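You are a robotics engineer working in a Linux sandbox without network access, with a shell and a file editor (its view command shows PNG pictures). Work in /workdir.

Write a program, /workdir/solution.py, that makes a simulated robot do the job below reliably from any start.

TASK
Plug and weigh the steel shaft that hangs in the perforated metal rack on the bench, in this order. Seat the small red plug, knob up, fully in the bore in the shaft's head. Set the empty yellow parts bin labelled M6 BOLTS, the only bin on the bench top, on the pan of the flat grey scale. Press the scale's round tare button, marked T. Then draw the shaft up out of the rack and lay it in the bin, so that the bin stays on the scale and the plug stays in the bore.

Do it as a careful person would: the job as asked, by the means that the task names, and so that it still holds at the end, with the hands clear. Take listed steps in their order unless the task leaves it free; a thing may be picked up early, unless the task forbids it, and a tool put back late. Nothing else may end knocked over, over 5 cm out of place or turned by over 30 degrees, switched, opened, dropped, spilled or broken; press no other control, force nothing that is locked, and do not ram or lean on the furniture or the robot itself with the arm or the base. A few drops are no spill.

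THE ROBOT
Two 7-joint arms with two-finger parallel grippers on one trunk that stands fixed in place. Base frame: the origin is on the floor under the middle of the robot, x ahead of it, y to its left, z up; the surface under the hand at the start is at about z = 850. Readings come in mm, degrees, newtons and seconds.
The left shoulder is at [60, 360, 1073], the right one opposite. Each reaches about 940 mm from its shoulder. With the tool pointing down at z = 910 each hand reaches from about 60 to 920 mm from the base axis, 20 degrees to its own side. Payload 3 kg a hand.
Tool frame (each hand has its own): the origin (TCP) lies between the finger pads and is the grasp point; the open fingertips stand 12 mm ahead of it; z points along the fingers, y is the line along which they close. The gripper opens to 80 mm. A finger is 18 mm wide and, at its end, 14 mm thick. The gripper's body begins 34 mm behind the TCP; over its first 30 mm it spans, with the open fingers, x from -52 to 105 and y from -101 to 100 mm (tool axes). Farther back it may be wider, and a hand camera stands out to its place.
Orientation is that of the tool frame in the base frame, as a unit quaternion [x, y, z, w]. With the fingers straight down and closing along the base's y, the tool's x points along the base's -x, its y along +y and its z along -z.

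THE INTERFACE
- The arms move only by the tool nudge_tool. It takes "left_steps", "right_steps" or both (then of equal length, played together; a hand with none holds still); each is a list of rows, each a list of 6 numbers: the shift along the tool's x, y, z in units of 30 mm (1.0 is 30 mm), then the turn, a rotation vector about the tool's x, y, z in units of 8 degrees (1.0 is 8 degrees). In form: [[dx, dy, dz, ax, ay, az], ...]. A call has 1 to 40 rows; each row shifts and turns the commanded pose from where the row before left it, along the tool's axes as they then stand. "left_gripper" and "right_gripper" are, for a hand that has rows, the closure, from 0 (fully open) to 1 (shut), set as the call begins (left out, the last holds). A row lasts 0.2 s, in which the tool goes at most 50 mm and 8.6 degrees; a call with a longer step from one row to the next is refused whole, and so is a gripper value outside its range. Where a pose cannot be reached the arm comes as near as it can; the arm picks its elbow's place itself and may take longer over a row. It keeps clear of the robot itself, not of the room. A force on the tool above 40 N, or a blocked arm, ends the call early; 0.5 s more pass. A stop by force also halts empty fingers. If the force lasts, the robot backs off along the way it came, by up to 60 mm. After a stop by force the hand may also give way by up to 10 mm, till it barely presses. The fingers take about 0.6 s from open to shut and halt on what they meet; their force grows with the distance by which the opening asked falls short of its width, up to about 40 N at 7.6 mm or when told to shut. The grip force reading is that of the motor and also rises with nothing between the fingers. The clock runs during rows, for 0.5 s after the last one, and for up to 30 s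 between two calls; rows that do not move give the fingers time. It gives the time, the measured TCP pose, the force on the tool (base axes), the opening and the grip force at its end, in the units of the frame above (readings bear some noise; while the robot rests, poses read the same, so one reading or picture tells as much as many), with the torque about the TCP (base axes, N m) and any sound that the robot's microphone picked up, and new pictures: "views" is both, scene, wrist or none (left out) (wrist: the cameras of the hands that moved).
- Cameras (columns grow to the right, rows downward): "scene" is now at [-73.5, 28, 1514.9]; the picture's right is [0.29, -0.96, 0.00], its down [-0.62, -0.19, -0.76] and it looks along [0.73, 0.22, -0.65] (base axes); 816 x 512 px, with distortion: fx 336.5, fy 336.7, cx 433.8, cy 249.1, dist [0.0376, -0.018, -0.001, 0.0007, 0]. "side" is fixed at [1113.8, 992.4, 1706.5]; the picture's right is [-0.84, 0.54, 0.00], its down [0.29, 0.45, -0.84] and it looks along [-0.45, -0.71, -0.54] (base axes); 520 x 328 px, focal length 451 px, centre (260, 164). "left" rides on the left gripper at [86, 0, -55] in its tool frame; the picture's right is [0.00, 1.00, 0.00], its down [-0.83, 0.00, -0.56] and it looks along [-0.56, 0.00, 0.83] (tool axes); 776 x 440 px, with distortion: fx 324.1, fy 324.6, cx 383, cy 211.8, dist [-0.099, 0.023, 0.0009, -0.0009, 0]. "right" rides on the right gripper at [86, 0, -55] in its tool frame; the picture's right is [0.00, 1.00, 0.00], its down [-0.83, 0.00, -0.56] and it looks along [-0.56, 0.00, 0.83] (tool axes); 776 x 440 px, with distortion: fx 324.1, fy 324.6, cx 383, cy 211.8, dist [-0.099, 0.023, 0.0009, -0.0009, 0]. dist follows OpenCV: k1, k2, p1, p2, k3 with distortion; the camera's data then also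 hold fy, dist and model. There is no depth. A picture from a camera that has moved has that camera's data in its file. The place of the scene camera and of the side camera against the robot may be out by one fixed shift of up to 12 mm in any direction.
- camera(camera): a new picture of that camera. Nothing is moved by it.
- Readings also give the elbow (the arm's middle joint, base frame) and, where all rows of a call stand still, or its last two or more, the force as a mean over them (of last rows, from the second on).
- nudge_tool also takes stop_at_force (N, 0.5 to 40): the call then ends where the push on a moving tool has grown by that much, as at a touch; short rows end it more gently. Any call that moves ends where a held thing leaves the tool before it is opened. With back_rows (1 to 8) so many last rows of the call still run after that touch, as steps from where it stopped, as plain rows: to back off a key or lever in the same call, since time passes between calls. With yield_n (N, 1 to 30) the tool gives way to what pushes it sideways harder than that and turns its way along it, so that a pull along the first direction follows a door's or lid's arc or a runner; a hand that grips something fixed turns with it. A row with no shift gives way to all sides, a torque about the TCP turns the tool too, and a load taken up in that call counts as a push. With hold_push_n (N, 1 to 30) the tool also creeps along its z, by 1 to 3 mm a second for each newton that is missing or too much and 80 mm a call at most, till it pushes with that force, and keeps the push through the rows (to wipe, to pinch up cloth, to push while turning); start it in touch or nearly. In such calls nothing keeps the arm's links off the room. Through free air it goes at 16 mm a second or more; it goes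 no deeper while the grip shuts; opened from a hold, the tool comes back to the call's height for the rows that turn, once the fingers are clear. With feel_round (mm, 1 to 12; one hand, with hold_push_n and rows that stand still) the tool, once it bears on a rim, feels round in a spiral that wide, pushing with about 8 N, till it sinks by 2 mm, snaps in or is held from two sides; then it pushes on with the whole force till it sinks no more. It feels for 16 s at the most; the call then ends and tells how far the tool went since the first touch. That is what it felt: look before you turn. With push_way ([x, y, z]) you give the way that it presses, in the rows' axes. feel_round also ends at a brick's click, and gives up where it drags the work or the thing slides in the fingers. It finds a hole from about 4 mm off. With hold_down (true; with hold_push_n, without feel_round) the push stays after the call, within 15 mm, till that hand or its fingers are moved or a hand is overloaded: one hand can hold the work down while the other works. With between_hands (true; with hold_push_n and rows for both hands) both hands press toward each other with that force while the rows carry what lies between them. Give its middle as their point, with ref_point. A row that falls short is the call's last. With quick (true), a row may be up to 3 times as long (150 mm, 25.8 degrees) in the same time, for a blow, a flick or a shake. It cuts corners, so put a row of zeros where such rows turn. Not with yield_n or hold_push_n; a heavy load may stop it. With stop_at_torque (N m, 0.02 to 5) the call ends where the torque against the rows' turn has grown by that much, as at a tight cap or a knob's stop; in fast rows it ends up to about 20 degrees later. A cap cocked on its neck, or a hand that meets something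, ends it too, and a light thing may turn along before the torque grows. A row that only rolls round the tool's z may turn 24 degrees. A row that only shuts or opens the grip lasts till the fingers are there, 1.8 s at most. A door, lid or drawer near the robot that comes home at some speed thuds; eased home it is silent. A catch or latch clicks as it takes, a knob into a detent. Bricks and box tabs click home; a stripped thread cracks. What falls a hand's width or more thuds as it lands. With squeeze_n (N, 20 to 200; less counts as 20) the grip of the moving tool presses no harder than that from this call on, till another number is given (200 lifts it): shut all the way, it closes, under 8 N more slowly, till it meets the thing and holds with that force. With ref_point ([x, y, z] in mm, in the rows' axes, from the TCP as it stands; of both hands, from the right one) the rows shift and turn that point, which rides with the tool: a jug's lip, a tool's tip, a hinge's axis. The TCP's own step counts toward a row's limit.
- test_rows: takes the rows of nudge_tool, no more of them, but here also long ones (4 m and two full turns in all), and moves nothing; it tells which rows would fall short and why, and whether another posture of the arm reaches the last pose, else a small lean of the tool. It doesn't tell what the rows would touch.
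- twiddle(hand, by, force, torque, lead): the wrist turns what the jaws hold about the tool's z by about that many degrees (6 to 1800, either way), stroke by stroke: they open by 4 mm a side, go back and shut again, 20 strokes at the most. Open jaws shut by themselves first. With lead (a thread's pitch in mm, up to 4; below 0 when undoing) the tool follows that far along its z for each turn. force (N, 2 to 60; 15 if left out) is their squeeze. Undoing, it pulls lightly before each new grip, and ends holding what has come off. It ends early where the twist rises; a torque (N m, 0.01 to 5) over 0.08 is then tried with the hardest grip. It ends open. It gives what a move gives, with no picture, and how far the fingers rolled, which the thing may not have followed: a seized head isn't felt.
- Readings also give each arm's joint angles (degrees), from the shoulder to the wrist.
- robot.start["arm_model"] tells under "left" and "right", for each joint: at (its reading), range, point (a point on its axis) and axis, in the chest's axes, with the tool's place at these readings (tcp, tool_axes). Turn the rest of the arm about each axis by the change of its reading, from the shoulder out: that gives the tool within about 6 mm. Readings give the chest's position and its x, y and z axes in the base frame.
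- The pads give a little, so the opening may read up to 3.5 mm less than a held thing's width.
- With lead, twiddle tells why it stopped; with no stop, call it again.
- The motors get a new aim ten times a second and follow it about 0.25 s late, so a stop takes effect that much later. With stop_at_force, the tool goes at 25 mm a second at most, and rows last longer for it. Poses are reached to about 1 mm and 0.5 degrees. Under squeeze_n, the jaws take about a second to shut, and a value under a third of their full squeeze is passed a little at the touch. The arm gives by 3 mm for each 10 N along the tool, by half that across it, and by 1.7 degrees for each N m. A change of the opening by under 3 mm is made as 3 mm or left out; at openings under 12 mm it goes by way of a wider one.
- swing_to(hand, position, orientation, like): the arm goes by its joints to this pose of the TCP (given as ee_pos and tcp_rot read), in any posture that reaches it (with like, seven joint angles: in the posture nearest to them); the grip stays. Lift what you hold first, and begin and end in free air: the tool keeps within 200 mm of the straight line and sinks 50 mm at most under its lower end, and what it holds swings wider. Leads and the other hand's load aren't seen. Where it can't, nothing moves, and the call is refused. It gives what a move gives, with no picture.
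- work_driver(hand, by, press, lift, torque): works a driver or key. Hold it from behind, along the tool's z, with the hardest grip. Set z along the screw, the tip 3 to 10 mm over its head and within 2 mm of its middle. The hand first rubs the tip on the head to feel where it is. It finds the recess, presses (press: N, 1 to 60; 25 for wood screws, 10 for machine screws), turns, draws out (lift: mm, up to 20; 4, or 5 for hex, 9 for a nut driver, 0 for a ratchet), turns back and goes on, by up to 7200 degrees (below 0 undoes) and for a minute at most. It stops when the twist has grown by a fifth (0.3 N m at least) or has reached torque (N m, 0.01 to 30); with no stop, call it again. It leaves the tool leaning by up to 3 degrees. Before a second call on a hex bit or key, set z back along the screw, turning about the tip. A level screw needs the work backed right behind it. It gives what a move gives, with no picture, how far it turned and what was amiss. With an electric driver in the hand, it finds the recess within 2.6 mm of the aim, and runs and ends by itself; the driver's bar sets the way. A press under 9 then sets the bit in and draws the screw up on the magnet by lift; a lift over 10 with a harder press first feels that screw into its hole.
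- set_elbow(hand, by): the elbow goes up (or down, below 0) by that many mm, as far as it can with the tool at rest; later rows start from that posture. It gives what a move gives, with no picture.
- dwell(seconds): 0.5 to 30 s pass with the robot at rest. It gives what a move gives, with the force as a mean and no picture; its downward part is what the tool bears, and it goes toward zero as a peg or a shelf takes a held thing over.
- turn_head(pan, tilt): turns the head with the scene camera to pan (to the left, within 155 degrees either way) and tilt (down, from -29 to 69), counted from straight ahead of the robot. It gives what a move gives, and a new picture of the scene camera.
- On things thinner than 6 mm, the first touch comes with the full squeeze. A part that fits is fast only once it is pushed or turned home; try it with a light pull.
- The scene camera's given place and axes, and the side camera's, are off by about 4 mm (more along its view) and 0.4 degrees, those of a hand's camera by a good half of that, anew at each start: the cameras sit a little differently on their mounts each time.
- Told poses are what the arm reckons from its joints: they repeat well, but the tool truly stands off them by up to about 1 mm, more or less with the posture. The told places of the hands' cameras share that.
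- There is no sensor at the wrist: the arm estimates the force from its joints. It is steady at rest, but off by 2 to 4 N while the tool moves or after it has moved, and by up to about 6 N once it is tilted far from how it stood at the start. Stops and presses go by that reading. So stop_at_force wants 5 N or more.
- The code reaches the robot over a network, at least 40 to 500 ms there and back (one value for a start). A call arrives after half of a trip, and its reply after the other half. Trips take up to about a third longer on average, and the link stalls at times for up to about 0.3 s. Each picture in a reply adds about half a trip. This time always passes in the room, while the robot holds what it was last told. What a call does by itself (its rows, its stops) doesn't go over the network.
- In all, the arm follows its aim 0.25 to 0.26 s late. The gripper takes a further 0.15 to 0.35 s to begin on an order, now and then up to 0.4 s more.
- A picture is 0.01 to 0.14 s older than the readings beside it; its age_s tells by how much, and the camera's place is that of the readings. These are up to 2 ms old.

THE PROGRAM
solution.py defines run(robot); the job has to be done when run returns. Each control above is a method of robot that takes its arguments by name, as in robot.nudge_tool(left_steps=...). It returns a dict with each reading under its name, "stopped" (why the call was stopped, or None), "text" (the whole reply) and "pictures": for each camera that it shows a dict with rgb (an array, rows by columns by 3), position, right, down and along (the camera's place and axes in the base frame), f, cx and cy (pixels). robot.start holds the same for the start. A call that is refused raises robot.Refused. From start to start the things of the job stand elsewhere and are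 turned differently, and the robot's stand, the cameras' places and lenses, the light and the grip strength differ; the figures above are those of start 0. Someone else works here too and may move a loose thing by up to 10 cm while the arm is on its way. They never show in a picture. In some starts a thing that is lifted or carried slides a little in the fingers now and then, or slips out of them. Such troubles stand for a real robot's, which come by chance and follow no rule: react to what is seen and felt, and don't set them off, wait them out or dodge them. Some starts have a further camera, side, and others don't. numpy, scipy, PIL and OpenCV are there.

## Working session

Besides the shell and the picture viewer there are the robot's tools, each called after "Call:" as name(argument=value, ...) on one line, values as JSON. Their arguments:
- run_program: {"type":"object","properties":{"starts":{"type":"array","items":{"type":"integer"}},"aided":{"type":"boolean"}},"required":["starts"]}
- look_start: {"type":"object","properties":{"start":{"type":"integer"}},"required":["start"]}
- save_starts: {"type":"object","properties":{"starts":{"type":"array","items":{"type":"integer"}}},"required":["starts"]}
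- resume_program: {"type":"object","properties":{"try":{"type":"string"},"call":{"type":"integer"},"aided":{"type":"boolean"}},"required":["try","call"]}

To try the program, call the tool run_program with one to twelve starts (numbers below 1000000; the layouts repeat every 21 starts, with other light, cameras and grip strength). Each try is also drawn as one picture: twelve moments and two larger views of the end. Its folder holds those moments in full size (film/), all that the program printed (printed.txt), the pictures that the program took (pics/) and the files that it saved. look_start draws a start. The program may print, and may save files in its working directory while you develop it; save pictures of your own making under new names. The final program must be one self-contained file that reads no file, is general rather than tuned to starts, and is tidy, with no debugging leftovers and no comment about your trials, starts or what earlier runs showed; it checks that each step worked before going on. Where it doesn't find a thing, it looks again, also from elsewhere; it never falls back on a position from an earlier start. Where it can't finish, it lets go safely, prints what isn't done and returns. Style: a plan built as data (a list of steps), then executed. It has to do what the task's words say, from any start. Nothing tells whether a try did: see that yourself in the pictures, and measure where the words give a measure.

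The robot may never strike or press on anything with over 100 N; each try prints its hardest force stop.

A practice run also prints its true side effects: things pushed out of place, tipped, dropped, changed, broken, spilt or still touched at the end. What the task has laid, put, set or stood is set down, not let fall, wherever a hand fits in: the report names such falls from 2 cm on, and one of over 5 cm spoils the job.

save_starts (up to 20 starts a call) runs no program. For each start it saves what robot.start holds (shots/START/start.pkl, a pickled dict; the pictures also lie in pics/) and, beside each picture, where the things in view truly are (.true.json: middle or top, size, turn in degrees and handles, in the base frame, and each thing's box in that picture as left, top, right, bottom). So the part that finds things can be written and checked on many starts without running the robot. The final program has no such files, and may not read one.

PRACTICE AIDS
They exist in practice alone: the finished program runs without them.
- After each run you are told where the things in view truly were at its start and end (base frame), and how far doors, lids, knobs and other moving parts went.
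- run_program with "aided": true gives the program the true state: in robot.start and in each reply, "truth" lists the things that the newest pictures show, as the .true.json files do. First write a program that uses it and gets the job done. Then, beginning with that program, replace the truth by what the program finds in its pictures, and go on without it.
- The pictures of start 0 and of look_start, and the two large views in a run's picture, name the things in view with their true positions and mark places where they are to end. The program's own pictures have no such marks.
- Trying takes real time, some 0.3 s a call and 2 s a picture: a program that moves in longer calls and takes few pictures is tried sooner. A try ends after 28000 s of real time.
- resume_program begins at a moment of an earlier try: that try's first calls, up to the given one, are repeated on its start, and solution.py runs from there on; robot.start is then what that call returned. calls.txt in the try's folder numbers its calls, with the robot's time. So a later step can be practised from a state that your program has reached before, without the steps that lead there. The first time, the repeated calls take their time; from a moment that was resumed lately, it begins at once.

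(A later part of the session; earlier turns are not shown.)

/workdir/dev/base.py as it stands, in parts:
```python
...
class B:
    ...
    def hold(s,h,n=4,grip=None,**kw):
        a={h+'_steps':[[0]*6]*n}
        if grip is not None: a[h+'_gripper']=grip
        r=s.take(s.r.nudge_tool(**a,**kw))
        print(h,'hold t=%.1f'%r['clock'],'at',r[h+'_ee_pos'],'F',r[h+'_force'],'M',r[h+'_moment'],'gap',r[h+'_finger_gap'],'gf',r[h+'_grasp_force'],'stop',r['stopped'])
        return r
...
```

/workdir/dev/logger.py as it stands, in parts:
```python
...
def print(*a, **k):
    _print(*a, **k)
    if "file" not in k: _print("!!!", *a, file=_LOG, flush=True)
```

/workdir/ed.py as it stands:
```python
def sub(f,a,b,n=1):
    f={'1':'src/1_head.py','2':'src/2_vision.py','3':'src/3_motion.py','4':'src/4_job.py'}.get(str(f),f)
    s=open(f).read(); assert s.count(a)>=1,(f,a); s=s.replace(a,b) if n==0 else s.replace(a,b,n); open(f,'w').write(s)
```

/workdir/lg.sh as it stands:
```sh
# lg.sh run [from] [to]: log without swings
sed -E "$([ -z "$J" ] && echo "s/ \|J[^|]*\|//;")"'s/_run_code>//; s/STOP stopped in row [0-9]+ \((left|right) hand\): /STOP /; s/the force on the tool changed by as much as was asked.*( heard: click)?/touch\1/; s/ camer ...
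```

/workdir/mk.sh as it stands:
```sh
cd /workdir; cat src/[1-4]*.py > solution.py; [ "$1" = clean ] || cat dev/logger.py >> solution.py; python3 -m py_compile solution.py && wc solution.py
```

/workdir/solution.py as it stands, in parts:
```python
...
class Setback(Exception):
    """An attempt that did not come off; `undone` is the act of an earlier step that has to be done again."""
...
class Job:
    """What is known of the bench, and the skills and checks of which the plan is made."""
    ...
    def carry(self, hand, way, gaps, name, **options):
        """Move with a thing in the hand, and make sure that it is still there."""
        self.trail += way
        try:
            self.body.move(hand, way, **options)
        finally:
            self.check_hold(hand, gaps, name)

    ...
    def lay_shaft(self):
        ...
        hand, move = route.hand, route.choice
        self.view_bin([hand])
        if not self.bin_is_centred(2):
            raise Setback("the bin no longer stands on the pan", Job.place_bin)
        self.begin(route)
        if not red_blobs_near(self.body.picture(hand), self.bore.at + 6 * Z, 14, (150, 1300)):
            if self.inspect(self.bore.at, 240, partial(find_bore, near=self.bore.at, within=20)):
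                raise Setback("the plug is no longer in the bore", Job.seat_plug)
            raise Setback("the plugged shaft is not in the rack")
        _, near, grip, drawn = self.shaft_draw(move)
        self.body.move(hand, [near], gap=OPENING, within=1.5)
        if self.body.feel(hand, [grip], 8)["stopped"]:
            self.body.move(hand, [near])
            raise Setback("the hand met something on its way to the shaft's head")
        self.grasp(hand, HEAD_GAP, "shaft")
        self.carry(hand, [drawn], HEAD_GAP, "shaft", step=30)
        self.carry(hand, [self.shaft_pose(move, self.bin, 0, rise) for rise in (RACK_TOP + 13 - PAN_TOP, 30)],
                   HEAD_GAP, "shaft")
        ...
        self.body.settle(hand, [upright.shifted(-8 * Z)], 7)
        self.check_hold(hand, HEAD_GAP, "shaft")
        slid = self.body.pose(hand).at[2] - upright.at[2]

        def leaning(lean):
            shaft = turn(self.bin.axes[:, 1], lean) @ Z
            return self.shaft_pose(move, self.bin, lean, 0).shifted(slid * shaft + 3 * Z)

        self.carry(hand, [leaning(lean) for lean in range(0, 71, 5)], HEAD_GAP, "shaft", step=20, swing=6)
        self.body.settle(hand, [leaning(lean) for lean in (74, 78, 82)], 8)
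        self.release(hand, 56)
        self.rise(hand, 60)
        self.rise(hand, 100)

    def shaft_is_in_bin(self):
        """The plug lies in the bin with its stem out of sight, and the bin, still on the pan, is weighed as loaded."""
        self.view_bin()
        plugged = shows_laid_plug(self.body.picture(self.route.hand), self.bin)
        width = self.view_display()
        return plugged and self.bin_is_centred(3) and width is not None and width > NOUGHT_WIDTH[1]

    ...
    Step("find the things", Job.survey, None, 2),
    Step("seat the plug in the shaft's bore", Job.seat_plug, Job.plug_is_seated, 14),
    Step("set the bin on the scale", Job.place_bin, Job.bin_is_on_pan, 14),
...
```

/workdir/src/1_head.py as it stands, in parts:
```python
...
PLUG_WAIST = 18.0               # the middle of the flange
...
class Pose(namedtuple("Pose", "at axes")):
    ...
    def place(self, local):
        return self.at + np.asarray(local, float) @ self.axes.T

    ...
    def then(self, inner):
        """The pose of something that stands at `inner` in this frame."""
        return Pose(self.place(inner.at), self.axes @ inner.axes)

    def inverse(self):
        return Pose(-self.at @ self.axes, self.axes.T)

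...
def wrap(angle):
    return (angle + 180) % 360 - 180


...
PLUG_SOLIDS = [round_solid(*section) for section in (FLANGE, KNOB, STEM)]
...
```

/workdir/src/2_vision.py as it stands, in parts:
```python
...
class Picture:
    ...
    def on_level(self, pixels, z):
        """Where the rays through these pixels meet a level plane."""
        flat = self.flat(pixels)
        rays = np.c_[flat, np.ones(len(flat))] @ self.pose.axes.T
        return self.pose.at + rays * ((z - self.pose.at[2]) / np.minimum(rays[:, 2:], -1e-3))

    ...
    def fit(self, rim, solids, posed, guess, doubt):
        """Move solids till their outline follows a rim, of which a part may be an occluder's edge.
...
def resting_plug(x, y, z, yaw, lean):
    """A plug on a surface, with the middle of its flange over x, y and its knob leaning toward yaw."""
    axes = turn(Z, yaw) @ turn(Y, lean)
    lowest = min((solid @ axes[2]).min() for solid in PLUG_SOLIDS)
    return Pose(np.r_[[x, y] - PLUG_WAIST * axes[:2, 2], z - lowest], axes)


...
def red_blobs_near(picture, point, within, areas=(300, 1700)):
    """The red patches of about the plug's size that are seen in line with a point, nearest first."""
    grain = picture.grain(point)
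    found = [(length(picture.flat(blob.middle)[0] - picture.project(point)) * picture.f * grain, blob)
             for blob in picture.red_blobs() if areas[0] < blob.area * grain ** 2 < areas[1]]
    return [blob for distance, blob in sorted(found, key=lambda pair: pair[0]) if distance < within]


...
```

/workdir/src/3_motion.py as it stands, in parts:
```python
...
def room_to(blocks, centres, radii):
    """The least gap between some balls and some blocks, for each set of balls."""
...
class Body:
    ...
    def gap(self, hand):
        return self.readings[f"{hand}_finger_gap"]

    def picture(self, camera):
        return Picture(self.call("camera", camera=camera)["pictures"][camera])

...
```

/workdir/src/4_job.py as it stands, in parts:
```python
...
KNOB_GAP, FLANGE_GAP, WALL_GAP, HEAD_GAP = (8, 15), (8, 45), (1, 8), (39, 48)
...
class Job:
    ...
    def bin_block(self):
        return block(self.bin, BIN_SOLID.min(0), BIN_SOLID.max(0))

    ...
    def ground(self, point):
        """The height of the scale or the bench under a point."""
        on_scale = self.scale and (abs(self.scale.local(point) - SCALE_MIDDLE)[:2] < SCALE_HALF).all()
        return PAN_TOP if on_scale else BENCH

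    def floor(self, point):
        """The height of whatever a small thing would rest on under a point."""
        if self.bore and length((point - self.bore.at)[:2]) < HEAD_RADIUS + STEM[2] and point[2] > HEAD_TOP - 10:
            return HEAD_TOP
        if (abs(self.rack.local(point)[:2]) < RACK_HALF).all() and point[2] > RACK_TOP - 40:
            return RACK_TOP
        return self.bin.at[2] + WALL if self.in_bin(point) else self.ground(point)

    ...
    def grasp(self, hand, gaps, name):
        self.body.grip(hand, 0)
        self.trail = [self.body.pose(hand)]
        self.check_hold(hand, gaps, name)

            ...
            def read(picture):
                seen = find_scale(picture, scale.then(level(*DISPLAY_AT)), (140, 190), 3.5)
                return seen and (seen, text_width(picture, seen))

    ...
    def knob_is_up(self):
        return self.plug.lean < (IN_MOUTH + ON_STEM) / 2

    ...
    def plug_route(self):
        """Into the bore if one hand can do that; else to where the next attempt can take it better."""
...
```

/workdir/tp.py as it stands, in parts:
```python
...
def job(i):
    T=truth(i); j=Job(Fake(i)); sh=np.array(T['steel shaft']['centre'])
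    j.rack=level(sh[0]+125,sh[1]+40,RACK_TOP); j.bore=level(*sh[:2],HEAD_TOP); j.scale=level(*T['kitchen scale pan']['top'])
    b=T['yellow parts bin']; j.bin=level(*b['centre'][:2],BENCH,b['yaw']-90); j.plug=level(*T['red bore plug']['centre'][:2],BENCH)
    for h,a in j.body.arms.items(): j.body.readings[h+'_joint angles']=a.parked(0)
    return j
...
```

View /tmp/c.png

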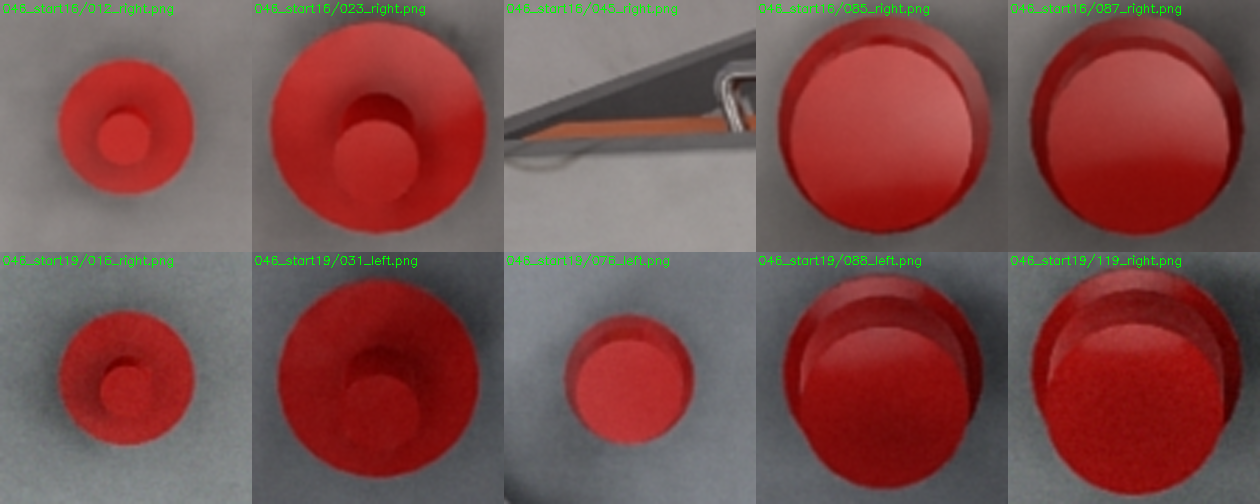

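```bash
cd /workdir && cat > /tmp/e.py <<'E'
from ed import sub
sub(1,'''ON_STEM, ON_KNOB = 76.0, 126.5  # how far a plug leans when it lies on its side
''','''ON_STEM, ON_KNOB = 76.0, 126.5  # how far a plug leans when it lies on its side
UPSIDE_DOWN = 180.0
''')
sub(2,'''    for blob in red_blobs_near(picture, known.at + 17 * Z, within):
        z = floor(picture.on_level(blob.middle, known.at[2] + 17)[0])
        x, y, _ = picture.on_level(blob.middle, z + 17)[0]
        standing = picture.fit(blob.rim, PLUG_SOLIDS, level, [x, y, z, 0], [10, 10, 2, 1])
        lying = (picture.fit(blob.rim, PLUG_SOLIDS, partial(resting_plug, lean=lean), [x, y, z, yaw], [10, 10, 2, 60])
                 for lean in (ON_STEM, ON_KNOB) for yaw in range(0, 360, 60))
''','''    waist = known.place(PLUG_WAIST * Z)
    end_up = UPSIDE_DOWN if known.lean > (ON_KNOB + UPSIDE_DOWN) / 2 else 0
    for blob in red_blobs_near(picture, waist, within):
        z = floor(picture.on_level(blob.middle, waist[2])[0])
        x, y, _ = picture.on_level(blob.middle, z + 17)[0]
        standing = picture.fit(blob.rim, PLUG_SOLIDS, partial(resting_plug, yaw=180, lean=end_up), [x, y, z], [10, 10, 2])
        lying = (picture.fit(blob.rim, PLUG_SOLIDS, partial(resting_plug, lean=lean), [x, y, z, yaw], [10, 10, 2, 60])
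                 for lean in (ON_STEM, ON_KNOB) for yaw in range(0, 360, 60))
''')
E
grep -n "plug.yaw\|plug.axes\|move.pick\|self.plug = " src/4_job.py; cat ed.py; sed -n 1,40p runs/046_start16/calls.txt | cut -c1-110
```

```text
53:        self.rack = self.bore = self.scale = self.bin = self.plug = None
235:        self.plug = next(iter(self.plug_spots(first)), None)
305:        known, self.plug = self.plug, None
306:        self.plug = self.locate("plug", known, lambda picture: self.plug_spots(picture)[:2], close_up)
310:        grip = self.plug.then(level(0, 0, 0, move.pick)).then(move.hold)
341:            put = self.plug.yaw + twist
349:            aside = self.rack.yaw + azimuth - self.plug.yaw
404:            known, self.plug = self.plug, self.plug_in(self.body.picture(route.hand), self.plug)
452:            self.plug = None
454:        self.plug = self.body.pose(hand).then(move.hold.inverse())
def sub(f,a,b,n=1):
    f={'1':'src/1_head.py','2':'src/2_vision.py','3':'src/3_motion.py','4':'src/4_job.py'}.get(str(f),f)
    s=open(f).read(); assert s.count(a)>=1,(f,a); s=s.replace(a,b) if n==0 else s.replace(a,b,n); open(f,'w').write(s)
1 3.0 s swing_to
2 5.3 s swing_to
3 6.4 s turn_head
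4 11.9 s swing_to
5 11.9 s camera
6 14.7 s swing_to
7 14.8 s camera
8 18.6 s swing_to
9 18.7 s camera
10 25.4 s swing_to
11 25.5 s test_rows
12 26.6 s nudge_tool
13 26.7 s camera
14 28.2 s nudge_tool
15 31.9 s swing_to
16 31.9 s test_rows
17 33.1 s nudge_tool
18 33.2 s camera
19 34.4 s nudge_tool
20 34.5 s camera
21 36.4 s nudge_tool
22 38.4 s nudge_tool
23 40.6 s nudge_tool
24 45.6 s nudge_tool
25 47.6 s nudge_tool
26 49.2 s nudge_tool
27 51.0 s nudge_tool
28 54.0 s swing_to
29 57.1 s swing_to
30 58.1 s turn_head
31 61.5 s swing_to
32 61.6 s camera
33 64.2 s swing_to
34 66.7 s swing_to
35 66.8 s camera
36 69.8 s swing_to
37 69.9 s camera
38 71.5 s swing_to
39 71.5 s camera
40 91.2 s swing_to
```

```bash
cd /workdir && cat > /tmp/e.py <<'E'
from ed import sub
sub(1,'''ON_STEM, ON_KNOB = 76.0, 126.5  # how far a plug leans when it lies on its side
''','''ON_STEM, ON_KNOB = 76.0, 126.5  # how far a plug leans when it lies on its side
TIPPING = 100.0                 # from this lean it sinks onto its stem
UPSIDE_DOWN = 180.0
''')
sub(2,'''def caught_plug(''','''def upturned_plug(x, y, z):
    """A plug that stands on its knob, counted as leaning toward the robot."""
    return resting_plug(x, y, z, 180, UPSIDE_DOWN)


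def caught_plug(''')
sub(2,'''    for blob in red_blobs_near(picture, known.at + 17 * Z, within):
        z = floor(picture.on_level(blob.middle, known.at[2] + 17)[0])
        x, y, _ = picture.on_level(blob.middle, z + 17)[0]
        standing = picture.fit(blob.rim, PLUG_SOLIDS, level, [x, y, z, 0], [10, 10, 2, 1])
''','''    waist, stance = known.place(PLUG_WAIST * Z), upturned_plug if known.lean > ON_KNOB + 30 else level
    for blob in red_blobs_near(picture, waist, within):
        z = floor(picture.on_level(blob.middle, waist[2])[0])
        x, y, _ = picture.on_level(blob.middle, z + 17)[0]
        standing = picture.fit(blob.rim, PLUG_SOLIDS, stance, [x, y, z], [10, 10, 2])
''')
sub(4,'''KNOB_GAP, FLANGE_GAP, WALL_GAP, HEAD_GAP = (8, 15), (8, 45), (1, 8), (39, 48)
''','''KNOB_GAP, FLANGE_GAP, WALL_GAP, HEAD_GAP = (8, 15), (8, 45), (1, 8), (39, 48)
STEM_GAP = (23, 28)             # where the knob should be, it tells that the plug stands upside down
''')
sub(4,'''        """The ways to turn a lying plug onto its foot or, from its knob, onto its stem with the knob this way."""
        leans = (0, 22) if self.plug.lean < 100 else (ON_STEM,)
''','''        """The ways to turn a plug onto its foot or, where that is too far, part way and with the knob this way."""
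        leans = {ON_STEM: (0, 22), ON_KNOB: (ON_STEM,), UPSIDE_DOWN: (TIPPING, ON_KNOB)}[round(self.plug.lean, 1)]
''')
sub(4,'''                   abs(twist) / 60 + (abs(wrap(put - 180)) / 20 if lean == ON_STEM else lean / 8))
''','''                   abs(twist) / 60 + (lean - leans[0]) / 8 + (abs(wrap(put - 180)) / 20 if lean >= ON_STEM else 0))
''')
sub(4,'''        self.grasp(hand, gaps, "plug")
        return way
''','''        try:
            self.grasp(hand, gaps, "plug")
        finally:
            if self.knob_is_up() and STEM_GAP[0] < self.body.gap(hand) < STEM_GAP[1]:
                self.plug = upturned_plug(*self.plug.at)
        return way
''')
E
PYTHONPATH=. python3 /tmp/e.py && sh mk.sh && cat tp.py | head -60; grep -n "resume\|arm_model" dev/*.py *.py | grep -v "^solution" | head
```

```text
 1660 10035 83418 solution.py
# offline planner test with true places
import json,pickle,glob,time,sys
exec(''.join(open(f).read() for f in sorted(glob.glob('src/[1234]*.py'))))
np.set_printoptions(precision=1,suppress=True,linewidth=200)
def truth(i):
    T={}
    for f in glob.glob(f'shots/{i}/pics/*.true.json'):
        for t in json.load(open(f))['things']: T[t['name']]=t
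    return T
class Fake:
    def __init__(s,i): s.start=pickle.load(open(f'shots/{i}/start.pkl','rb'))
def job(i):
    T=truth(i); j=Job(Fake(i)); sh=np.array(T['steel shaft']['centre'])
    j.rack=level(sh[0]+125,sh[1]+40,RACK_TOP); j.bore=level(*sh[:2],HEAD_TOP); j.scale=level(*T['kitchen scale pan']['top'])
    b=T['yellow parts bin']; j.bin=level(*b['centre'][:2],BENCH,b['yaw']-90); j.plug=level(*T['red bore plug']['centre'][:2],BENCH)
    for h,a in j.body.arms.items(): j.body.readings[h+'_joint angles']=a.parked(0)
    return j
def show(r):
    if r is None: return 'NONE'
    return r.hand[0]+' %.0f '%r.score+' '.join(f'{k}={v:.0f}' if isinstance(v,(float,int)) else f'{k}={v.yaw:.0f}/{v.lean:.0f}@{v.at[2]:.0f}' if isinstance(v,Pose) else f'{k}={v}' for k,v in (r.choice._asdict().items() if r.choice else []))
def tryit(f):
    try: return f()
    except Setback as e: return None
if __name__=='__main__':
  for i in map(int,sys.argv[1:]) if sys.argv[1:] else range(21):
    j=job(i); t=time.time(); r=tryit(j.plug_route); print(i,j.bore.at[:2],'PLUG',show(r),'%.1fs'%(time.time()-t))
    if r and r.choice.goal=='pan': j.plug=j.scale; print('      then',show(tryit(j.plug_route)))
    print('    LAY',[show(j.shaft_route(j.scale.then(level(*BIN_AT,lip)))) for lip in (90,-90)])
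    for k in range(3):
        t=time.time(); r=tryit(j.bin_route); print('    BIN %.0f'%j.bin.yaw,show(r),'%.1fs'%(time.time()-t))
        if r is None: break
        j.bin=r.choice.goal
        if j.bin.at[2]>860: break
    aims = [(pointing(j.scale.yaw + aside, tilt, spin), abs(aside) / 5 + abs(tilt - 30) / 10) for aside, tilt, spin in itertools.product((0, 8, -8), (22, 28, 35, 45), (0, 180))]
    print('    TARE',show(j.body.choose([Option(hand, j.tare_way(axes), cost, None) for hand in SIDE for axes, cost in aims], j.blocks("scale"))))
kin.py:9:        m=start['arm_model'][h]; c=np.array(start['chest position'])
```

```bash
cd /workdir && cat > /tmp/e.py <<'E'
from ed import sub
sub(4,'''        leans = {ON_STEM: (0, 22), ON_KNOB: (ON_STEM,), UPSIDE_DOWN: (TIPPING, ON_KNOB)}[round(self.plug.lean, 1)]
''','''        leans = (TIPPING, ON_KNOB) if is_upturned(self.plug) else (ON_STEM,) if self.plug.lean > TIPPING else (0, 22)
''')
sub(2,'''def caught_plug(''','''def is_upturned(plug):
    return plug.lean > (ON_KNOB + UPSIDE_DOWN) / 2


def caught_plug(''')
sub(2,"upturned_plug if known.lean > ON_KNOB + 30 else level","upturned_plug if is_upturned(known) else level")
E
PYTHONPATH=. python3 /tmp/e.py && sh mk.sh && cat > /tmp/up.py <<'E'
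import sys; sys.argv=sys.argv[:1]
exec(open('tp.py').read().split("if __name__")[0])
rng=np.random.default_rng(1)
for i in range(21):
    j=job(i)
    for _ in range(100):
        p=j.bore.at+[-rng.uniform(95,220),rng.uniform(-520,-20),0]
        if room_to([j.bin_block()],np.r_[p[:2],867][None],0)>150: break
    j.plug=upturned_plug(*p[:2],j.ground(p)); out=[]
    for k in range(6):
        r=j.plug_route()
        if r is None: out.append('NONE'); break
        m=r.choice; out.append(f'{r.hand[0]}{r.score:.0f}:{m.goal}/{m.lean:.0f}/{wrap(m.put):.0f}')
        if m.goal=='bore': break
        w=r.way[-2].then(m.hold.inverse()).place(PLUG_WAIST*Z)
        lean={22:0,100:ON_STEM}.get(round(m.lean),m.lean)
        j.plug=upturned_plug(*w[:2],j.ground(w)) if lean>170 else resting_plug(*w[:2],j.ground(w),m.put if lean else 0,lean)
    print(i,(p-j.bore.at)[:2],out,flush=True)
E
time python3 /tmp/up.py
```

```text
 1664 10045 83490 solution.py
0 [-134.  -308.3] ['r11:pan/180/135', 'r10:spot/126/135', 'r15:spot/76/135', 'r17:spot/22/45', 'l19:bore/0/-14']
1 [-198.5 -315.4] ['r15:pan/180/135', 'r-0:spot/126/-135', 'r10:spot/76/-135', 'r11:spot/22/-135', 'r5:bore/0/24']
2 [-163.7 -506.2] ['l8:spot/126/-45', 'r4:spot/76/-45', 'r8:spot/22/-45', 'l19:bore/0/-12']
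3 [-189.2 -250.9] ['r14:spot/126/135', 'r19:spot/76/135', 'r18:spot/22/135', 'l19:bore/0/-7']
4 [-132.9 -293.3] ['r10:spot/126/-180', 'r14:spot/76/-180', 'r14:spot/0/45', 'l17:bore/0/-12']
5 [-111.8 -318.4] ['r11:pan/180/135', 'l10:spot/126/135', 'r15:spot/76/135', 'l16:spot/22/0', 'l19:bore/0/-27']
6 [-120.4 -388.8] ['r-3:spot/126/-45', 'r0:spot/76/45', 'r-1:pan/22/-45', 'l19:bore/0/-14']
7 [-188.8 -379.8] ['r8:spot/126/-180', 'r16:spot/76/-180', 'r16:spot/22/45', 'l13:bore/0/-12']
8 [-162.7 -381.6] ['r8:spot/126/45', 'l4:spot/76/45', 'l8:spot/22/45', 'l19:bore/0/-6']
9 [-159.5 -462.1] ['l8:spot/126/-45', 'l0:spot/76/0', 'l8:spot/22/0', 'l19:bore/0/10']
10 [ -99.9 -255.7] ['r-1:spot/126/90', 'r17:pan/126/135', 'r15:spot/76/135', 'r17:spot/22/45', 'l19:bore/0/-11']
11 [-152.4 -488.8] ['r8:spot/126/45', 'r4:spot/76/45', 'r8:spot/22/45', 'r19:bore/0/16']
12 [-175.2  -93.7] ['l16:pan/180/-180', 'r10:spot/126/135', 'r15:spot/76/135', 'r16:spot/22/45', 'l19:bore/0/-2']
13 [-169.1 -390. ] ['r8:spot/126/45', 'r-1:pan/76/90', 'r9:spot/22/90', 'l18:bore/0/-7']
14 [-200.  -265.3] ['r14:spot/126/-180', 'r18:spot/76/135', 'r18:spot/22/135', 'r19:bore/0/33']
15 [-158.9 -143.5] ['r-8:spot/126/-45', 'r-1:pan/76/-90', 'r7:spot/22/90', 'r5:bore/0/24']
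16 [-118.9 -479.2] ['r4:spot/126/0', 'r-5:spot/76/-45', 'r2:pan/22/-45', 'r19:bore/0/-9']
17 [-204.6 -284. ] ['l14:spot/126/135', 'l18:spot/76/-180', 'l17:spot/22/135', 'l19:bore/0/-34']
18 [-129.3 -516.5] ['l4:spot/126/0', 'l3:spot/76/45', 'l8:spot/22/45', 'l19:bore/0/-8']
19 [-175.7 -160. ] ['l10:spot/126/135', 'r16:spot/76/135', 'l16:spot/22/0', 'l19:bore/0/-27']
20 [-199.4 -379.1] ['r13:spot/126/135', 'r16:spot/76/135', 'r18:spot/22/135', 'l19:bore/0/-21']
real	2m6.619s
user	2m6.004s
sys	0m0.208s
```

Call:
resume_program(try="046_start16", call=29)

```text
start 16: the program ran to its end; ended at 462 s after 238 calls; force stops 0; side effects: none; picture: runs/047_start16/film.png
truly, at the start (base frame, mm): red bore plug middle [523.0, -723.0, 867.0], turned -149.0 degrees; shaft bore at A4 top [750.0, -168.0, 999.0], turned -90.0 degrees; yellow parts bin middle [533.0, -90.0, 893.0], turned 46.0 degrees; kitchen scale pan top [573.0, -380.0, 868.0], turned -90.0 degrees; kitchen scale tare button middle [469.0, -435.0, 869.0], slid to -0.0 (shut 0.0, open 2.0); steel shaft middle [750.0, -168.0, 948.0], turned -16.0 degrees; kitchen scale middle [555.0, -380.0, 859.0], turned -90.0 degrees
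truly, at the end (base frame, mm): red bore plug middle [583.0, -475.0, 899.0], turned -19.0 degrees; shaft bore at A4 top [582.0, -434.0, 895.0], turned 180.0 degrees; yellow parts bin middle [575.0, -375.0, 911.0], turned 2.0 degrees; kitchen scale pan top [573.0, -380.0, 868.0], turned -90.0 degrees; kitchen scale tare button middle [469.0, -435.0, 869.0], slid to -0.0 (shut 0.0, open 2.0); steel shaft middle [580.0, -384.0, 889.0], turned -169.0 degrees
truly, parts that move: kitchen scale tare button slides from 0 (shut) to 2 (open) mm: -0 at the start, -0 to 1.8 on the way, -0 at the end; clamp wedge bolt slides from 0 (shut) to 72 (open) mm: 0 at the start, 0 to 0 on the way, 0 at the end; right bench drawer slides from 0 (shut) to 340 (open) mm: 0 at the start, 0 to 0 on the way, 0 at the end; left bench drawer slides from 0 (shut) to 340 (open) mm: 0 at the start, 0 to 0 on the way, 0 at the end; leak tester start button slides from 0 (shut) to 4 (open) mm: -0 at the start, -0 to -0 on the way, -0 at the end; leak tester power switch turns from 0 (shut) to 90 (open) degrees: 0 at the start, 0 to 0 on the way, 0 at the end
seat the plug in the shaft's bore: the fingers have no good hold of the plug
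set the bin on the scale: the fingers have no good hold of the bin
lay the shaft in the bin: the fingers have no good hold of the shaft
Done.
```

Call:
resume_program(try="046_start19", call=57)

```text
start 19: the program ran to its end; ended at 453 s after 199 calls; force stops 0; side effects: none; picture: runs/048_start19/film.png
truly, at the start (base frame, mm): red bore plug middle [371.0, -447.0, 867.0], turned 56.0 degrees; shaft bore at A4 top [600.0, 82.0, 999.0], turned -90.0 degrees; yellow parts bin middle [415.0, 344.0, 893.0], turned -23.0 degrees; kitchen scale pan top [423.0, -130.0, 868.0], turned -90.0 degrees; kitchen scale tare button middle [319.0, -185.0, 869.0], slid to -0.0 (shut 0.0, open 2.0); steel shaft middle [600.0, 82.0, 948.0], turned -16.0 degrees; clamp wedge bolt middle [770.0, 440.0, 1138.0], slid to 0.0 (shut 0.0, open 72.0); red sealing clamp middle [841.0, 550.0, 1232.0], turned to 100.0 degrees (shut 0.0, open 100.0); kitchen scale middle [405.0, -130.0, 859.0], turned -90.0 degrees
truly, at the end (base frame, mm): red bore plug middle [428.0, -231.0, 900.0], turned 7.0 degrees; shaft bore at A4 top [427.0, -190.0, 895.0], turned 179.0 degrees; yellow parts bin middle [432.0, -133.0, 911.0], turned 1.0 degrees; kitchen scale pan top [423.0, -130.0, 868.0], turned -90.0 degrees; kitchen scale tare button middle [319.0, -185.0, 869.0], slid to -0.0 (shut 0.0, open 2.0); steel shaft middle [426.0, -140.0, 889.0], turned -170.0 degrees
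truly, parts that move: kitchen scale tare button slides from 0 (shut) to 2 (open) mm: -0 at the start, -0 to 1.6 on the way, -0 at the end; clamp wedge bolt slides from 0 (shut) to 72 (open) mm: 0 at the start, 0 to 0 on the way, 0 at the end; red sealing clamp turns from 0 (shut) to 100 (open) degrees: 100 at the start, 100 to 100 on the way, 100 at the end; right bench drawer slides from 0 (shut) to 340 (open) mm: 0 at the start, 0 to 0 on the way, 0 at the end; leak tester start button slides from 0 (shut) to 4 (open) mm: -0 at the start, -0 to -0 on the way, -0 at the end; leak tester power switch turns from 0 (shut) to 90 (open) degrees: 0 at the start, 0 to 0 on the way, 0 at the end; left bench drawer slides from 0 (shut) to 340 (open) mm: 0 at the start, 0 to 0 on the way, 0 at the end
seat the plug in the shaft's bore: the fingers have no good hold of the plug
Done.
```

```bash
cd /workdir && for r in 047_start16 048_start19; do echo == $r; sh lg.sh $r 1 150 | grep -E "find_loose|choose\([0-9]+\) -> \(.*hold|grasp>grip|!!!|STOP|release" | cut -c1-150 | head -48; done
```

```text
== 047_start16
      find_loose_plug -> [ 605.6 -222.1  850. ] yaw 0.0 (0.1s)
 26 t=115 move_bin>grasp>grip l [ 475.3 -142.4  921.5] F[-1.1 -0.4  1.9] g3.0
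 28 t=121 move_bin>settle>feel l [472.5 107.1 921.5] F[-1.1  1.   0.9] g3.0 STOP touch
 29 t=122 move_bin>settle>feel l [472.8 106.7 921.6] F[-1.3  0.3 -0.3] g3.0 STOP touch
 30 t=124 move_bin>release>grip l [472.7 106.8 921.6] F[-1.3  0.1  1.6] g36.0
      choose(168) -> ('right', 17, 'hold=-180/135@[ 0.   0.  35.8] pick=-36 goal=bore put=-10 lean=0 steep=0 slant=0') (0.7s)
      find_loose_plug -> [ 609.9 -221.7  850. ] yaw 0.0 (0.1s)
      find_loose_plug -> [ 610.3 -221.7  850. ] yaw 0.0 (0.1s)
 50 t=153 take_plug>grasp>grip r [ 610.5 -222.5  885.7] F[ 0.3 -0.3  2.4] g25.5
!!! seat the plug in the shaft's bore: the fingers have no good hold of the plug
 53 t=157 make_safe>settle>feel r [ 610.3 -222.4  885.7] F[0.3 0.3 1.9] g25.5 STOP touch
 54 t=158 make_safe>settle>feel r [ 610.3 -222.4  885.8] F[0.5 1.1 0.8] g25.5 STOP touch
 55 t=160 make_safe>release>grip r [ 610.4 -222.4  885.8] F[0.6 1.  0.3] g50.5
      find_loose_plug -> [ 611.6 -221.1  884. ] yaw -180.0 lean 180.0 (0.1s)
      choose(448) -> ('right', -3, 'hold=-180/11@[-1.1  0.  12.1] pick=0 goal=spot put=-45 lean=126 steep=1 slant=0') (1.4s)
      find_loose_plug -> [ 606.9 -221.   884. ] yaw -180.0 lean 180.0 (0.1s)
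      find_loose_plug -> [ 606.9 -220.8  884. ] yaw -180.0 lean 180.0 (0.1s)
 67 t=178 take_plug>grasp>grip r [ 605.4 -220.9  871.7] F[1.1 0.4 2.9] g32.8
 69 t=186 seat_plug>settle>feel r [ 604.5 -217.7  870.2] F[0.5 0.3 1.5] g32.8 STOP touch
 70 t=187 seat_plug>settle>feel r [ 604.5 -217.7  870.2] F[ 0.4 -0.3  2.2] g32.8 STOP touch
 71 t=189 seat_plug>release>grip r [ 604.5 -217.7  870.2] F[ 0.5 -0.4  1.6] g49.8
      find_loose_plug -> [ 600.1 -209.2  875.3] yaw -46.6 lean 126.5 (0.7s)
      choose(832) -> ('right', 17, 'hold=178/19@[-1.9 -0.2 12.3] pick=0 goal=pan put=270 lean=126 steep=0 slant=0') (2.1s)
      find_loose_plug -> [ 598.2 -209.8  875.3] yaw -45.7 lean 126.5 (0.6s)
      find_loose_plug -> [ 598.1 -209.6  875.3] yaw -46.0 lean 126.5 (0.6s)
 84 t=209 take_plug>grasp>grip r [ 605.6 -217.8  869.9] F[0.6 1.9 1.5] g32.5
 86 t=214 seat_plug>settle>feel r [ 569.4 -377.4  887.3] F[1.  1.5 1. ] g32.5 STOP touch
 87 t=216 seat_plug>settle>feel r [ 569.4 -377.4  887.3] F[0.8 1.2 0.8] g32.5 STOP touch
 88 t=218 seat_plug>release>grip r [ 569.4 -377.4  887.3] F[0.7 1.2 0.3] g49.5
      find_loose_plug -> [ 571.7 -367.7  893.3] yaw -90.7 lean 126.5 (0.7s)
      choose(224) -> ('right', 13, 'hold=-180/76@[-5.8  0.  16.5] pick=0 goal=spot put=-136 lean=76 steep=0 slant=0') (0.7s)
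      find_loose_plug -> [ 570.3 -363.6  893.3] yaw -90.4 lean 126.5 (0.6s)
      find_loose_plug -> [ 570.3 -363.   893.3] yaw -90.4 lean 126.5 (0.6s)
102 t=235 take_plug>grasp>grip r [ 569.9 -379.   888.7] F[ 1.2 -2.2  2.4] g32.8
104 t=242 seat_plug>settle>feel r [ 573.1 -374.6  888.9] F[1.2 0.3 0.8] g32.8 STOP touch
105 t=243 seat_plug>settle>feel r [ 573.  -374.7  888.9] F[0.9 0.5 1.3] g32.8 STOP touch
106 t=245 seat_plug>release>grip r [ 573.  -374.7  888.9] F[1.  0.3 0.4] g49.8
      find_loose_plug -> [ 579.7 -366.7  880.6] yaw -134.3 lean 76.0 (0.6s)
      choose(448) -> ('right', 18, 'hold=-180/115@[-5.4  0.  20.5] pick=0 goal=spot put=-89 lean=22 steep=0 slant=0') (1.1s)
      find_loose_plug -> [ 581.4 -366.9  880.6] yaw -137.4 lean 76.0 (0.7s)
      find_loose_plug -> [ 581.2 -367.1  880.6] yaw -136.4 lean 76.0 (0.7s)
119 t=262 take_plug>grasp>grip r [ 567.7 -379.6  890.4] F[ 1.1 -1.5  3.3] g32.8
121 t=268 seat_plug>settle>feel r [ 568.9 -374.9  895. ] F[ 2.3 -0.2  0.2] g32.8 STOP touch
122 t=269 seat_plug>settle>feel r [ 568.7 -375.   895. ] F[ 1.3 -0.9 -0.2] g32.8 STOP touch
123 t=271 seat_plug>release>grip r [ 568.7 -375.   895. ] F[ 1.3 -0.8 -1. ] g49.8
      find_loose_plug -> [ 570.  -376.2  868. ] yaw 0.0 (0.1s)
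      choose(168) -> ('right', 20, 'hold=-180/150@[ 0.   0.  35.9] pick=-52 goal=bore put=-9 lean=0 steep=0 slant=0') (0.8s)
      find_loose_plug -> [ 570.  -375.2  868. ] yaw 0.0 (0.1s)
== 048_start19
      find_loose_plug -> [408.    3.9 850. ] yaw 0.0 (0.1s)
      choose(168) -> ('right', 19, 'hold=-180/150@[ 0.   0.  35.9] pick=-4 goal=bore put=14 lean=0 steep=0 slant=0') (0.8s)
      find_loose_plug -> [406.9   4.1 850. ] yaw 0.0 (0.8s)
 24 t=144 take_plug>grasp>grip r [407.3   4.3 886. ] F[0.8 1.6 2.9] g25.7
!!! seat the plug in the shaft's bore: the fingers have no good hold of the plug
 27 t=148 make_safe>settle>feel r [407.2   4.4 885.9] F[0.1 1.5 3.1] g25.6 STOP touch
 28 t=149 make_safe>settle>feel r [407.2   4.4 885.8] F[0.6 2.  3.2] g25.6 STOP touch
 29 t=151 make_safe>release>grip r [407.2   4.4 885.8] F[0.9 2.  2.5] g50.6
      find_loose_plug -> [408.3   4.9 884. ] yaw -180.0 lean 180.0 (0.1s)
      choose(448) -> ('left', 11, 'hold=-180/11@[-1.1  0.  12.1] pick=0 goal=spot put=-90 lean=126 steep=0 slant=0') (1.3s)
      find_loose_plug -> [412.3   7.  884. ] yaw -180.0 lean 180.0 (0.1s)
      find_loose_plug -> [411.9   7.4 884. ] yaw -180.0 lean 180.0 (0.1s)
 44 t=175 take_plug>grasp>grip l [411.1   7.1 872. ] F[-0.1 -1.   0.1] g32.4
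 47 t=184 seat_plug>release>grip l [411.9  11.2 864.9] F[-0.3 -0.3  0.7] g50.4
      find_loose_plug -> [409.6  16.9 875.3] yaw -91.8 lean 126.5 (0.5s)
      choose(224) -> ('right', 13, 'hold=-180/65@[-5.4  0.  15.4] pick=0 goal=spot put=-92 lean=76 steep=0 slant=0') (0.7s)
      find_loose_plug -> [414.3  20.  875.3] yaw -92.6 lean 126.5 (0.4s)
      find_loose_plug -> [414.   19.7 875.3] yaw -92.5 lean 126.5 (0.4s)
 66 t=214 take_plug>grasp>grip r [413.2   4.2 870.5] F[0.6 1.4 2.9] g32.4
 68 t=221 seat_plug>settle>feel r [413.2   9.2 869.7] F[ 5.3 -0.7  3.6] g32.4 STOP touch
 69 t=222 seat_plug>settle>feel r [413.2   9.2 869.7] F[ 5.4 -0.7  3.1] g32.4 STOP touch
 70 t=224 seat_plug>release>grip r [413.2   9.2 869.7] F[ 5.3 -0.4  2.7] g50.4
      find_loose_plug -> [412.1  20.7 862.6] yaw -89.1 lean 76.0 (0.4s)
      choose(448) -> ('right', 17, 'hold=-180/115@[-5.4  0.  20.5] pick=0 goal=spot put=-89 lean=22 steep=0 slant=0') (1.1s)
      find_loose_plug -> [412.8  23.4 862.6] yaw -90.0 lean 76.0 (0.5s)
      find_loose_plug -> [412.4  23.8 862.6] yaw -89.6 lean 76.0 (0.6s)
 85 t=245 take_plug>grasp>grip r [411.9   5.3 873.5] F[ 0.8 -0.6  1.2] g32.8
 87 t=251 seat_plug>settle>feel r [413.3  10.6 875. ] F[3.5 2.8 4.3] g32.8 STOP touch
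 88 t=252 seat_plug>settle>feel r [413.3  10.6 875. ] F[4.4 3.2 3.4] g32.8 STOP touch
 89 t=254 seat_plug>release>grip r [413.3  10.6 875. ] F[4.2 3.  2.8] g49.7
      find_loose_plug -> [415.2   9.4 850. ] yaw 0.0 (0.1s)
      choose(168) -> ('left', 19, 'hold=-180/150@[ 0.   0.  35.9] pick=5 goal=bore put=-2 lean=0 steep=0 slant=0') (0.6s)
      find_loose_plug -> [412.6   9.7 850. ] yaw 0.0 (0.1s)
      find_loose_plug -> [412.7   9.7 850. ] yaw 0.0 (0.1s)
111 t=286 take_plug>grasp>grip l [412.5   9.8 886.5] F[0.2 0.2 0.3] g10.4
116 t=295 seat_plug>insert_plug>feel l [ 600.1   85.6 1074.3] F[-0.1 -0.4 -0.7] g11.0 STOP touch
119 t=302 seat_plug>insert_plug>feel l [ 600.4   83.5 1057.8] F[-0.9 -0.1 -2. ] g11.0 STOP touch
120 t=304 seat_plug>release>grip l [ 600.3   84.3 1057.6] F[-0.5  0.  -1.4] g49.9
144 t=349 move_bin>grasp>grip r [351.  378.1 921.3] F[ 2.2 -0.5  1.5] g2.9
147 t=357 move_bin>settle>feel r [ 358.8 -126.7  939.8] F[0.5 1.4 0.1] g2.9 STOP touch
148 t=358 move_bin>settle>feel r [ 358.3 -126.8  939.4] F[ 1.4  0.9 -0.5] g2.9 STOP touch
149 t=361 move_bin>release>grip r [ 358.3 -126.8  939.5] F[1.4 1.1 1. ] g35.8
```

```bash
cd /workdir && cat > /tmp/e.py <<'E'
from ed import sub
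sub(4,'''            raise Setback("the plugged shaft is not in the rack")
''','''            if self.shaft_is_in_bin():
                return
            raise Setback("the plugged shaft is neither in the rack nor in the bin")
''')
sub(4,'''        self.carry(hand, [leaning(lean) for lean in range(0, 71, 5)], HEAD_GAP''','''        self.trail = [leaning(lean) for lean in range(80, -1, -5)]      # the safe way out now leads on, not back
        self.carry(hand, [leaning(lean) for lean in range(0, 71, 5)], HEAD_GAP''')
sub(4,"Job.plug_is_seated, 14)","Job.plug_is_seated, 20)")
E
PYTHONPATH=. python3 /tmp/e.py && sh mk.sh && cat >> solution.py <<'E'

# ---- test hook: a setback part way through leaning the shaft
_carry = Job.carry
_done = []
def _cut(self, hand, way, gaps, name, **o):
    if name == "shaft" and o.get("swing") == 6 and not _done:
        _done.append(1)
        k = 3 + int(self.bore.at[0] * 1000) % 12
        _carry(self, hand, way[:k], gaps, name, **o)
        raise Setback(f"hook: cut at {k}")
    _carry(self, hand, way, gaps, name, **o)
Job.carry = _cut
E
python3 -m py_compile solution.py
```

```text
 1667 10071 83685 solution.py
```

Call:
run_program(starts=[3,10,15])

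```text
start 3: the program ran to its end; ended at 270 s after 123 calls; force stops 0; side effects: none; picture: runs/049_start3/film.png
truly, at the start (base frame, mm): red bore plug middle [509.0, -323.0, 867.0], turned -33.0 degrees; shaft bore at A4 top [700.0, 282.0, 999.0], turned -90.0 degrees; yellow parts bin middle [522.0, 392.0, 893.0], turned 25.0 degrees; kitchen scale pan top [523.0, 70.0, 868.0], turned -90.0 degrees; kitchen scale tare button middle [419.0, 15.0, 869.0], slid to -0.0 (shut 0.0, open 2.0); steel shaft middle [700.0, 282.0, 948.0], turned -16.0 degrees
truly, at the end (base frame, mm): red bore plug middle [528.0, -23.0, 900.0], turned -167.0 degrees; shaft bore at A4 top [528.0, 18.0, 895.0], turned 178.0 degrees; yellow parts bin middle [538.0, 73.0, 911.0], turned -1.0 degrees; kitchen scale pan top [523.0, 70.0, 868.0], turned -90.0 degrees; kitchen scale tare button middle [419.0, 15.0, 869.0], slid to -0.0 (shut 0.0, open 2.0); steel shaft middle [528.0, 68.0, 889.0], turned -170.0 degrees
truly, parts that move: kitchen scale tare button slides from 0 (shut) to 2 (open) mm: -0 at the start, -0 to 1.7 on the way, -0 at the end; clamp wedge bolt slides from 0 (shut) to 72 (open) mm: 0 at the start, 0 to 0 on the way, 0 at the end; right bench drawer slides from 0 (shut) to 340 (open) mm: 0 at the start, 0 to 0 on the way, 0 at the end; left bench drawer slides from 0 (shut) to 340 (open) mm: 0 at the start, 0 to 0 on the way, 0 at the end
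lay the shaft in the bin: hook: cut at 11
Done.

start 10: the program ran to its end; ended at 292 s after 139 calls; force stops 0; side effects: none; picture: runs/049_start10/film.png
truly, at the start (base frame, mm): red bore plug middle [445.0, -156.0, 867.0], turned -141.0 degrees; shaft bore at A4 top [750.0, 232.0, 999.0], turned -90.0 degrees; yellow parts bin middle [572.0, 330.0, 893.0], turned 180.0 degrees; kitchen scale pan top [573.0, 20.0, 868.0], turned -90.0 degrees; kitchen scale tare button middle [469.0, -35.0, 869.0], slid to -0.0 (shut 0.0, open 2.0); steel shaft middle [750.0, 232.0, 948.0], turned -16.0 degrees; kitchen scale middle [555.0, 20.0, 859.0], turned -90.0 degrees
truly, at the end (base frame, mm): red bore plug middle [576.0, 112.0, 899.0], turned -169.0 degrees; shaft bore at A4 top [576.0, 71.0, 895.0], turned -11.0 degrees; yellow parts bin middle [584.0, 15.0, 911.0], turned -179.0 degrees; kitchen scale pan top [573.0, 20.0, 868.0], turned -90.0 degrees; kitchen scale tare button middle [469.0, -35.0, 869.0], slid to -0.0 (shut 0.0, open 2.0); steel shaft middle [577.0, 21.0, 890.0], turned 1.0 degrees
truly, parts that move: kitchen scale tare button slides from 0 (shut) to 2 (open) mm: -0 at the start, -0 to 1.6 on the way, -0 at the end; clamp wedge bolt slides from 0 (shut) to 72 (open) mm: 0 at the start, 0 to 0 on the way, 0 at the end; right bench drawer slides from 0 (shut) to 340 (open) mm: 0 at the start, 0 to 0 on the way, 0 at the end; left bench drawer slides from 0 (shut) to 340 (open) mm: 0 at the start, 0 to 0 on the way, 0 at the end
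set the bin on the scale: the fingers have no good hold of the bin
lay the shaft in the bin: hook: cut at 6
Done.

start 15: the program ran to its end; ended at 208 s after 109 calls; force stops 0; side effects: none; picture: runs/049_start15/film.png
truly, at the start (base frame, mm): red bore plug middle [378.0, -870.0, 867.0], turned -86.0 degrees; shaft bore at A4 top [550.0, -368.0, 999.0], turned -90.0 degrees; yellow parts bin middle [381.0, -145.0, 893.0], turned -170.0 degrees; kitchen scale pan top [373.0, -580.0, 868.0], turned -90.0 degrees; kitchen scale tare button middle [269.0, -635.0, 869.0], slid to -0.0 (shut 0.0, open 2.0); steel shaft middle [550.0, -368.0, 948.0], turned -16.0 degrees; clamp wedge bolt middle [720.0, -10.0, 1138.0], slid to 0.0 (shut 0.0, open 72.0); red sealing clamp middle [791.0, 100.0, 1232.0], turned to 100.0 degrees (shut 0.0, open 100.0); leak tester start button middle [510.0, 128.0, 886.0], slid to -0.0 (shut 0.0, open 4.0); laser marker door middle [590.0, 359.0, 1061.0], turned to 0.0 degrees (shut 0.0, open 115.0); leak tester power switch middle [507.0, 177.0, 879.0], turned to 0.0 degrees (shut 0.0, open 90.0); kitchen scale middle [355.0, -580.0, 859.0], turned -90.0 degrees
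truly, at the end (base frame, mm): red bore plug middle [384.0, -482.0, 900.0], turned 22.0 degrees; shaft bore at A4 top [381.0, -524.0, 895.0], turned -6.0 degrees; yellow parts bin middle [379.0, -580.0, 911.0], turned -179.0 degrees; kitchen scale pan top [373.0, -580.0, 868.0], turned -90.0 degrees; kitchen scale tare button middle [269.0, -635.0, 869.0], slid to -0.0 (shut 0.0, open 2.0); steel shaft middle [378.0, -575.0, 889.0], turned 6.0 degrees
truly, parts that move: kitchen scale tare button slides from 0 (shut) to 2 (open) mm: -0 at the start, -0 to 1.5 on the way, -0 at the end; clamp wedge bolt slides from 0 (shut) to 72 (open) mm: 0 at the start, 0 to 0 on the way, 0 at the end; red sealing clamp turns from 0 (shut) to 100 (open) degrees: 100 at the start, 100 to 100 on the way, 100 at the end; leak tester start button slides from 0 (shut) to 4 (open) mm: -0 at the start, -0 to -0 on the way, -0 at the end; laser marker door turns from 0 (shut) to 115 (open) degrees: 0 at the start, 0 to 0 on the way, 0 at the end; leak tester power switch turns from 0 (shut) to 90 (open) degrees: 0 at the start, 0 to 0 on the way, 0 at the end; right bench drawer slides from 0 (shut) to 340 (open) mm: 0 at the start, 0 to 0 on the way, 0 at the end; left bench drawer slides from 0 (shut) to 340 (open) mm: 0 at the start, 0 to 0 on the way, 0 at the end
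lay the shaft in the bin: hook: cut at 7
Done.
```

```bash
cd /workdir && rm -rf src_bak6 && cp -r src src_bak6 && sh mk.sh && awk 'length>120{print FILENAME": "FNR}' src/*.py
```

```text
 1667 10071 83685 solution.py
```

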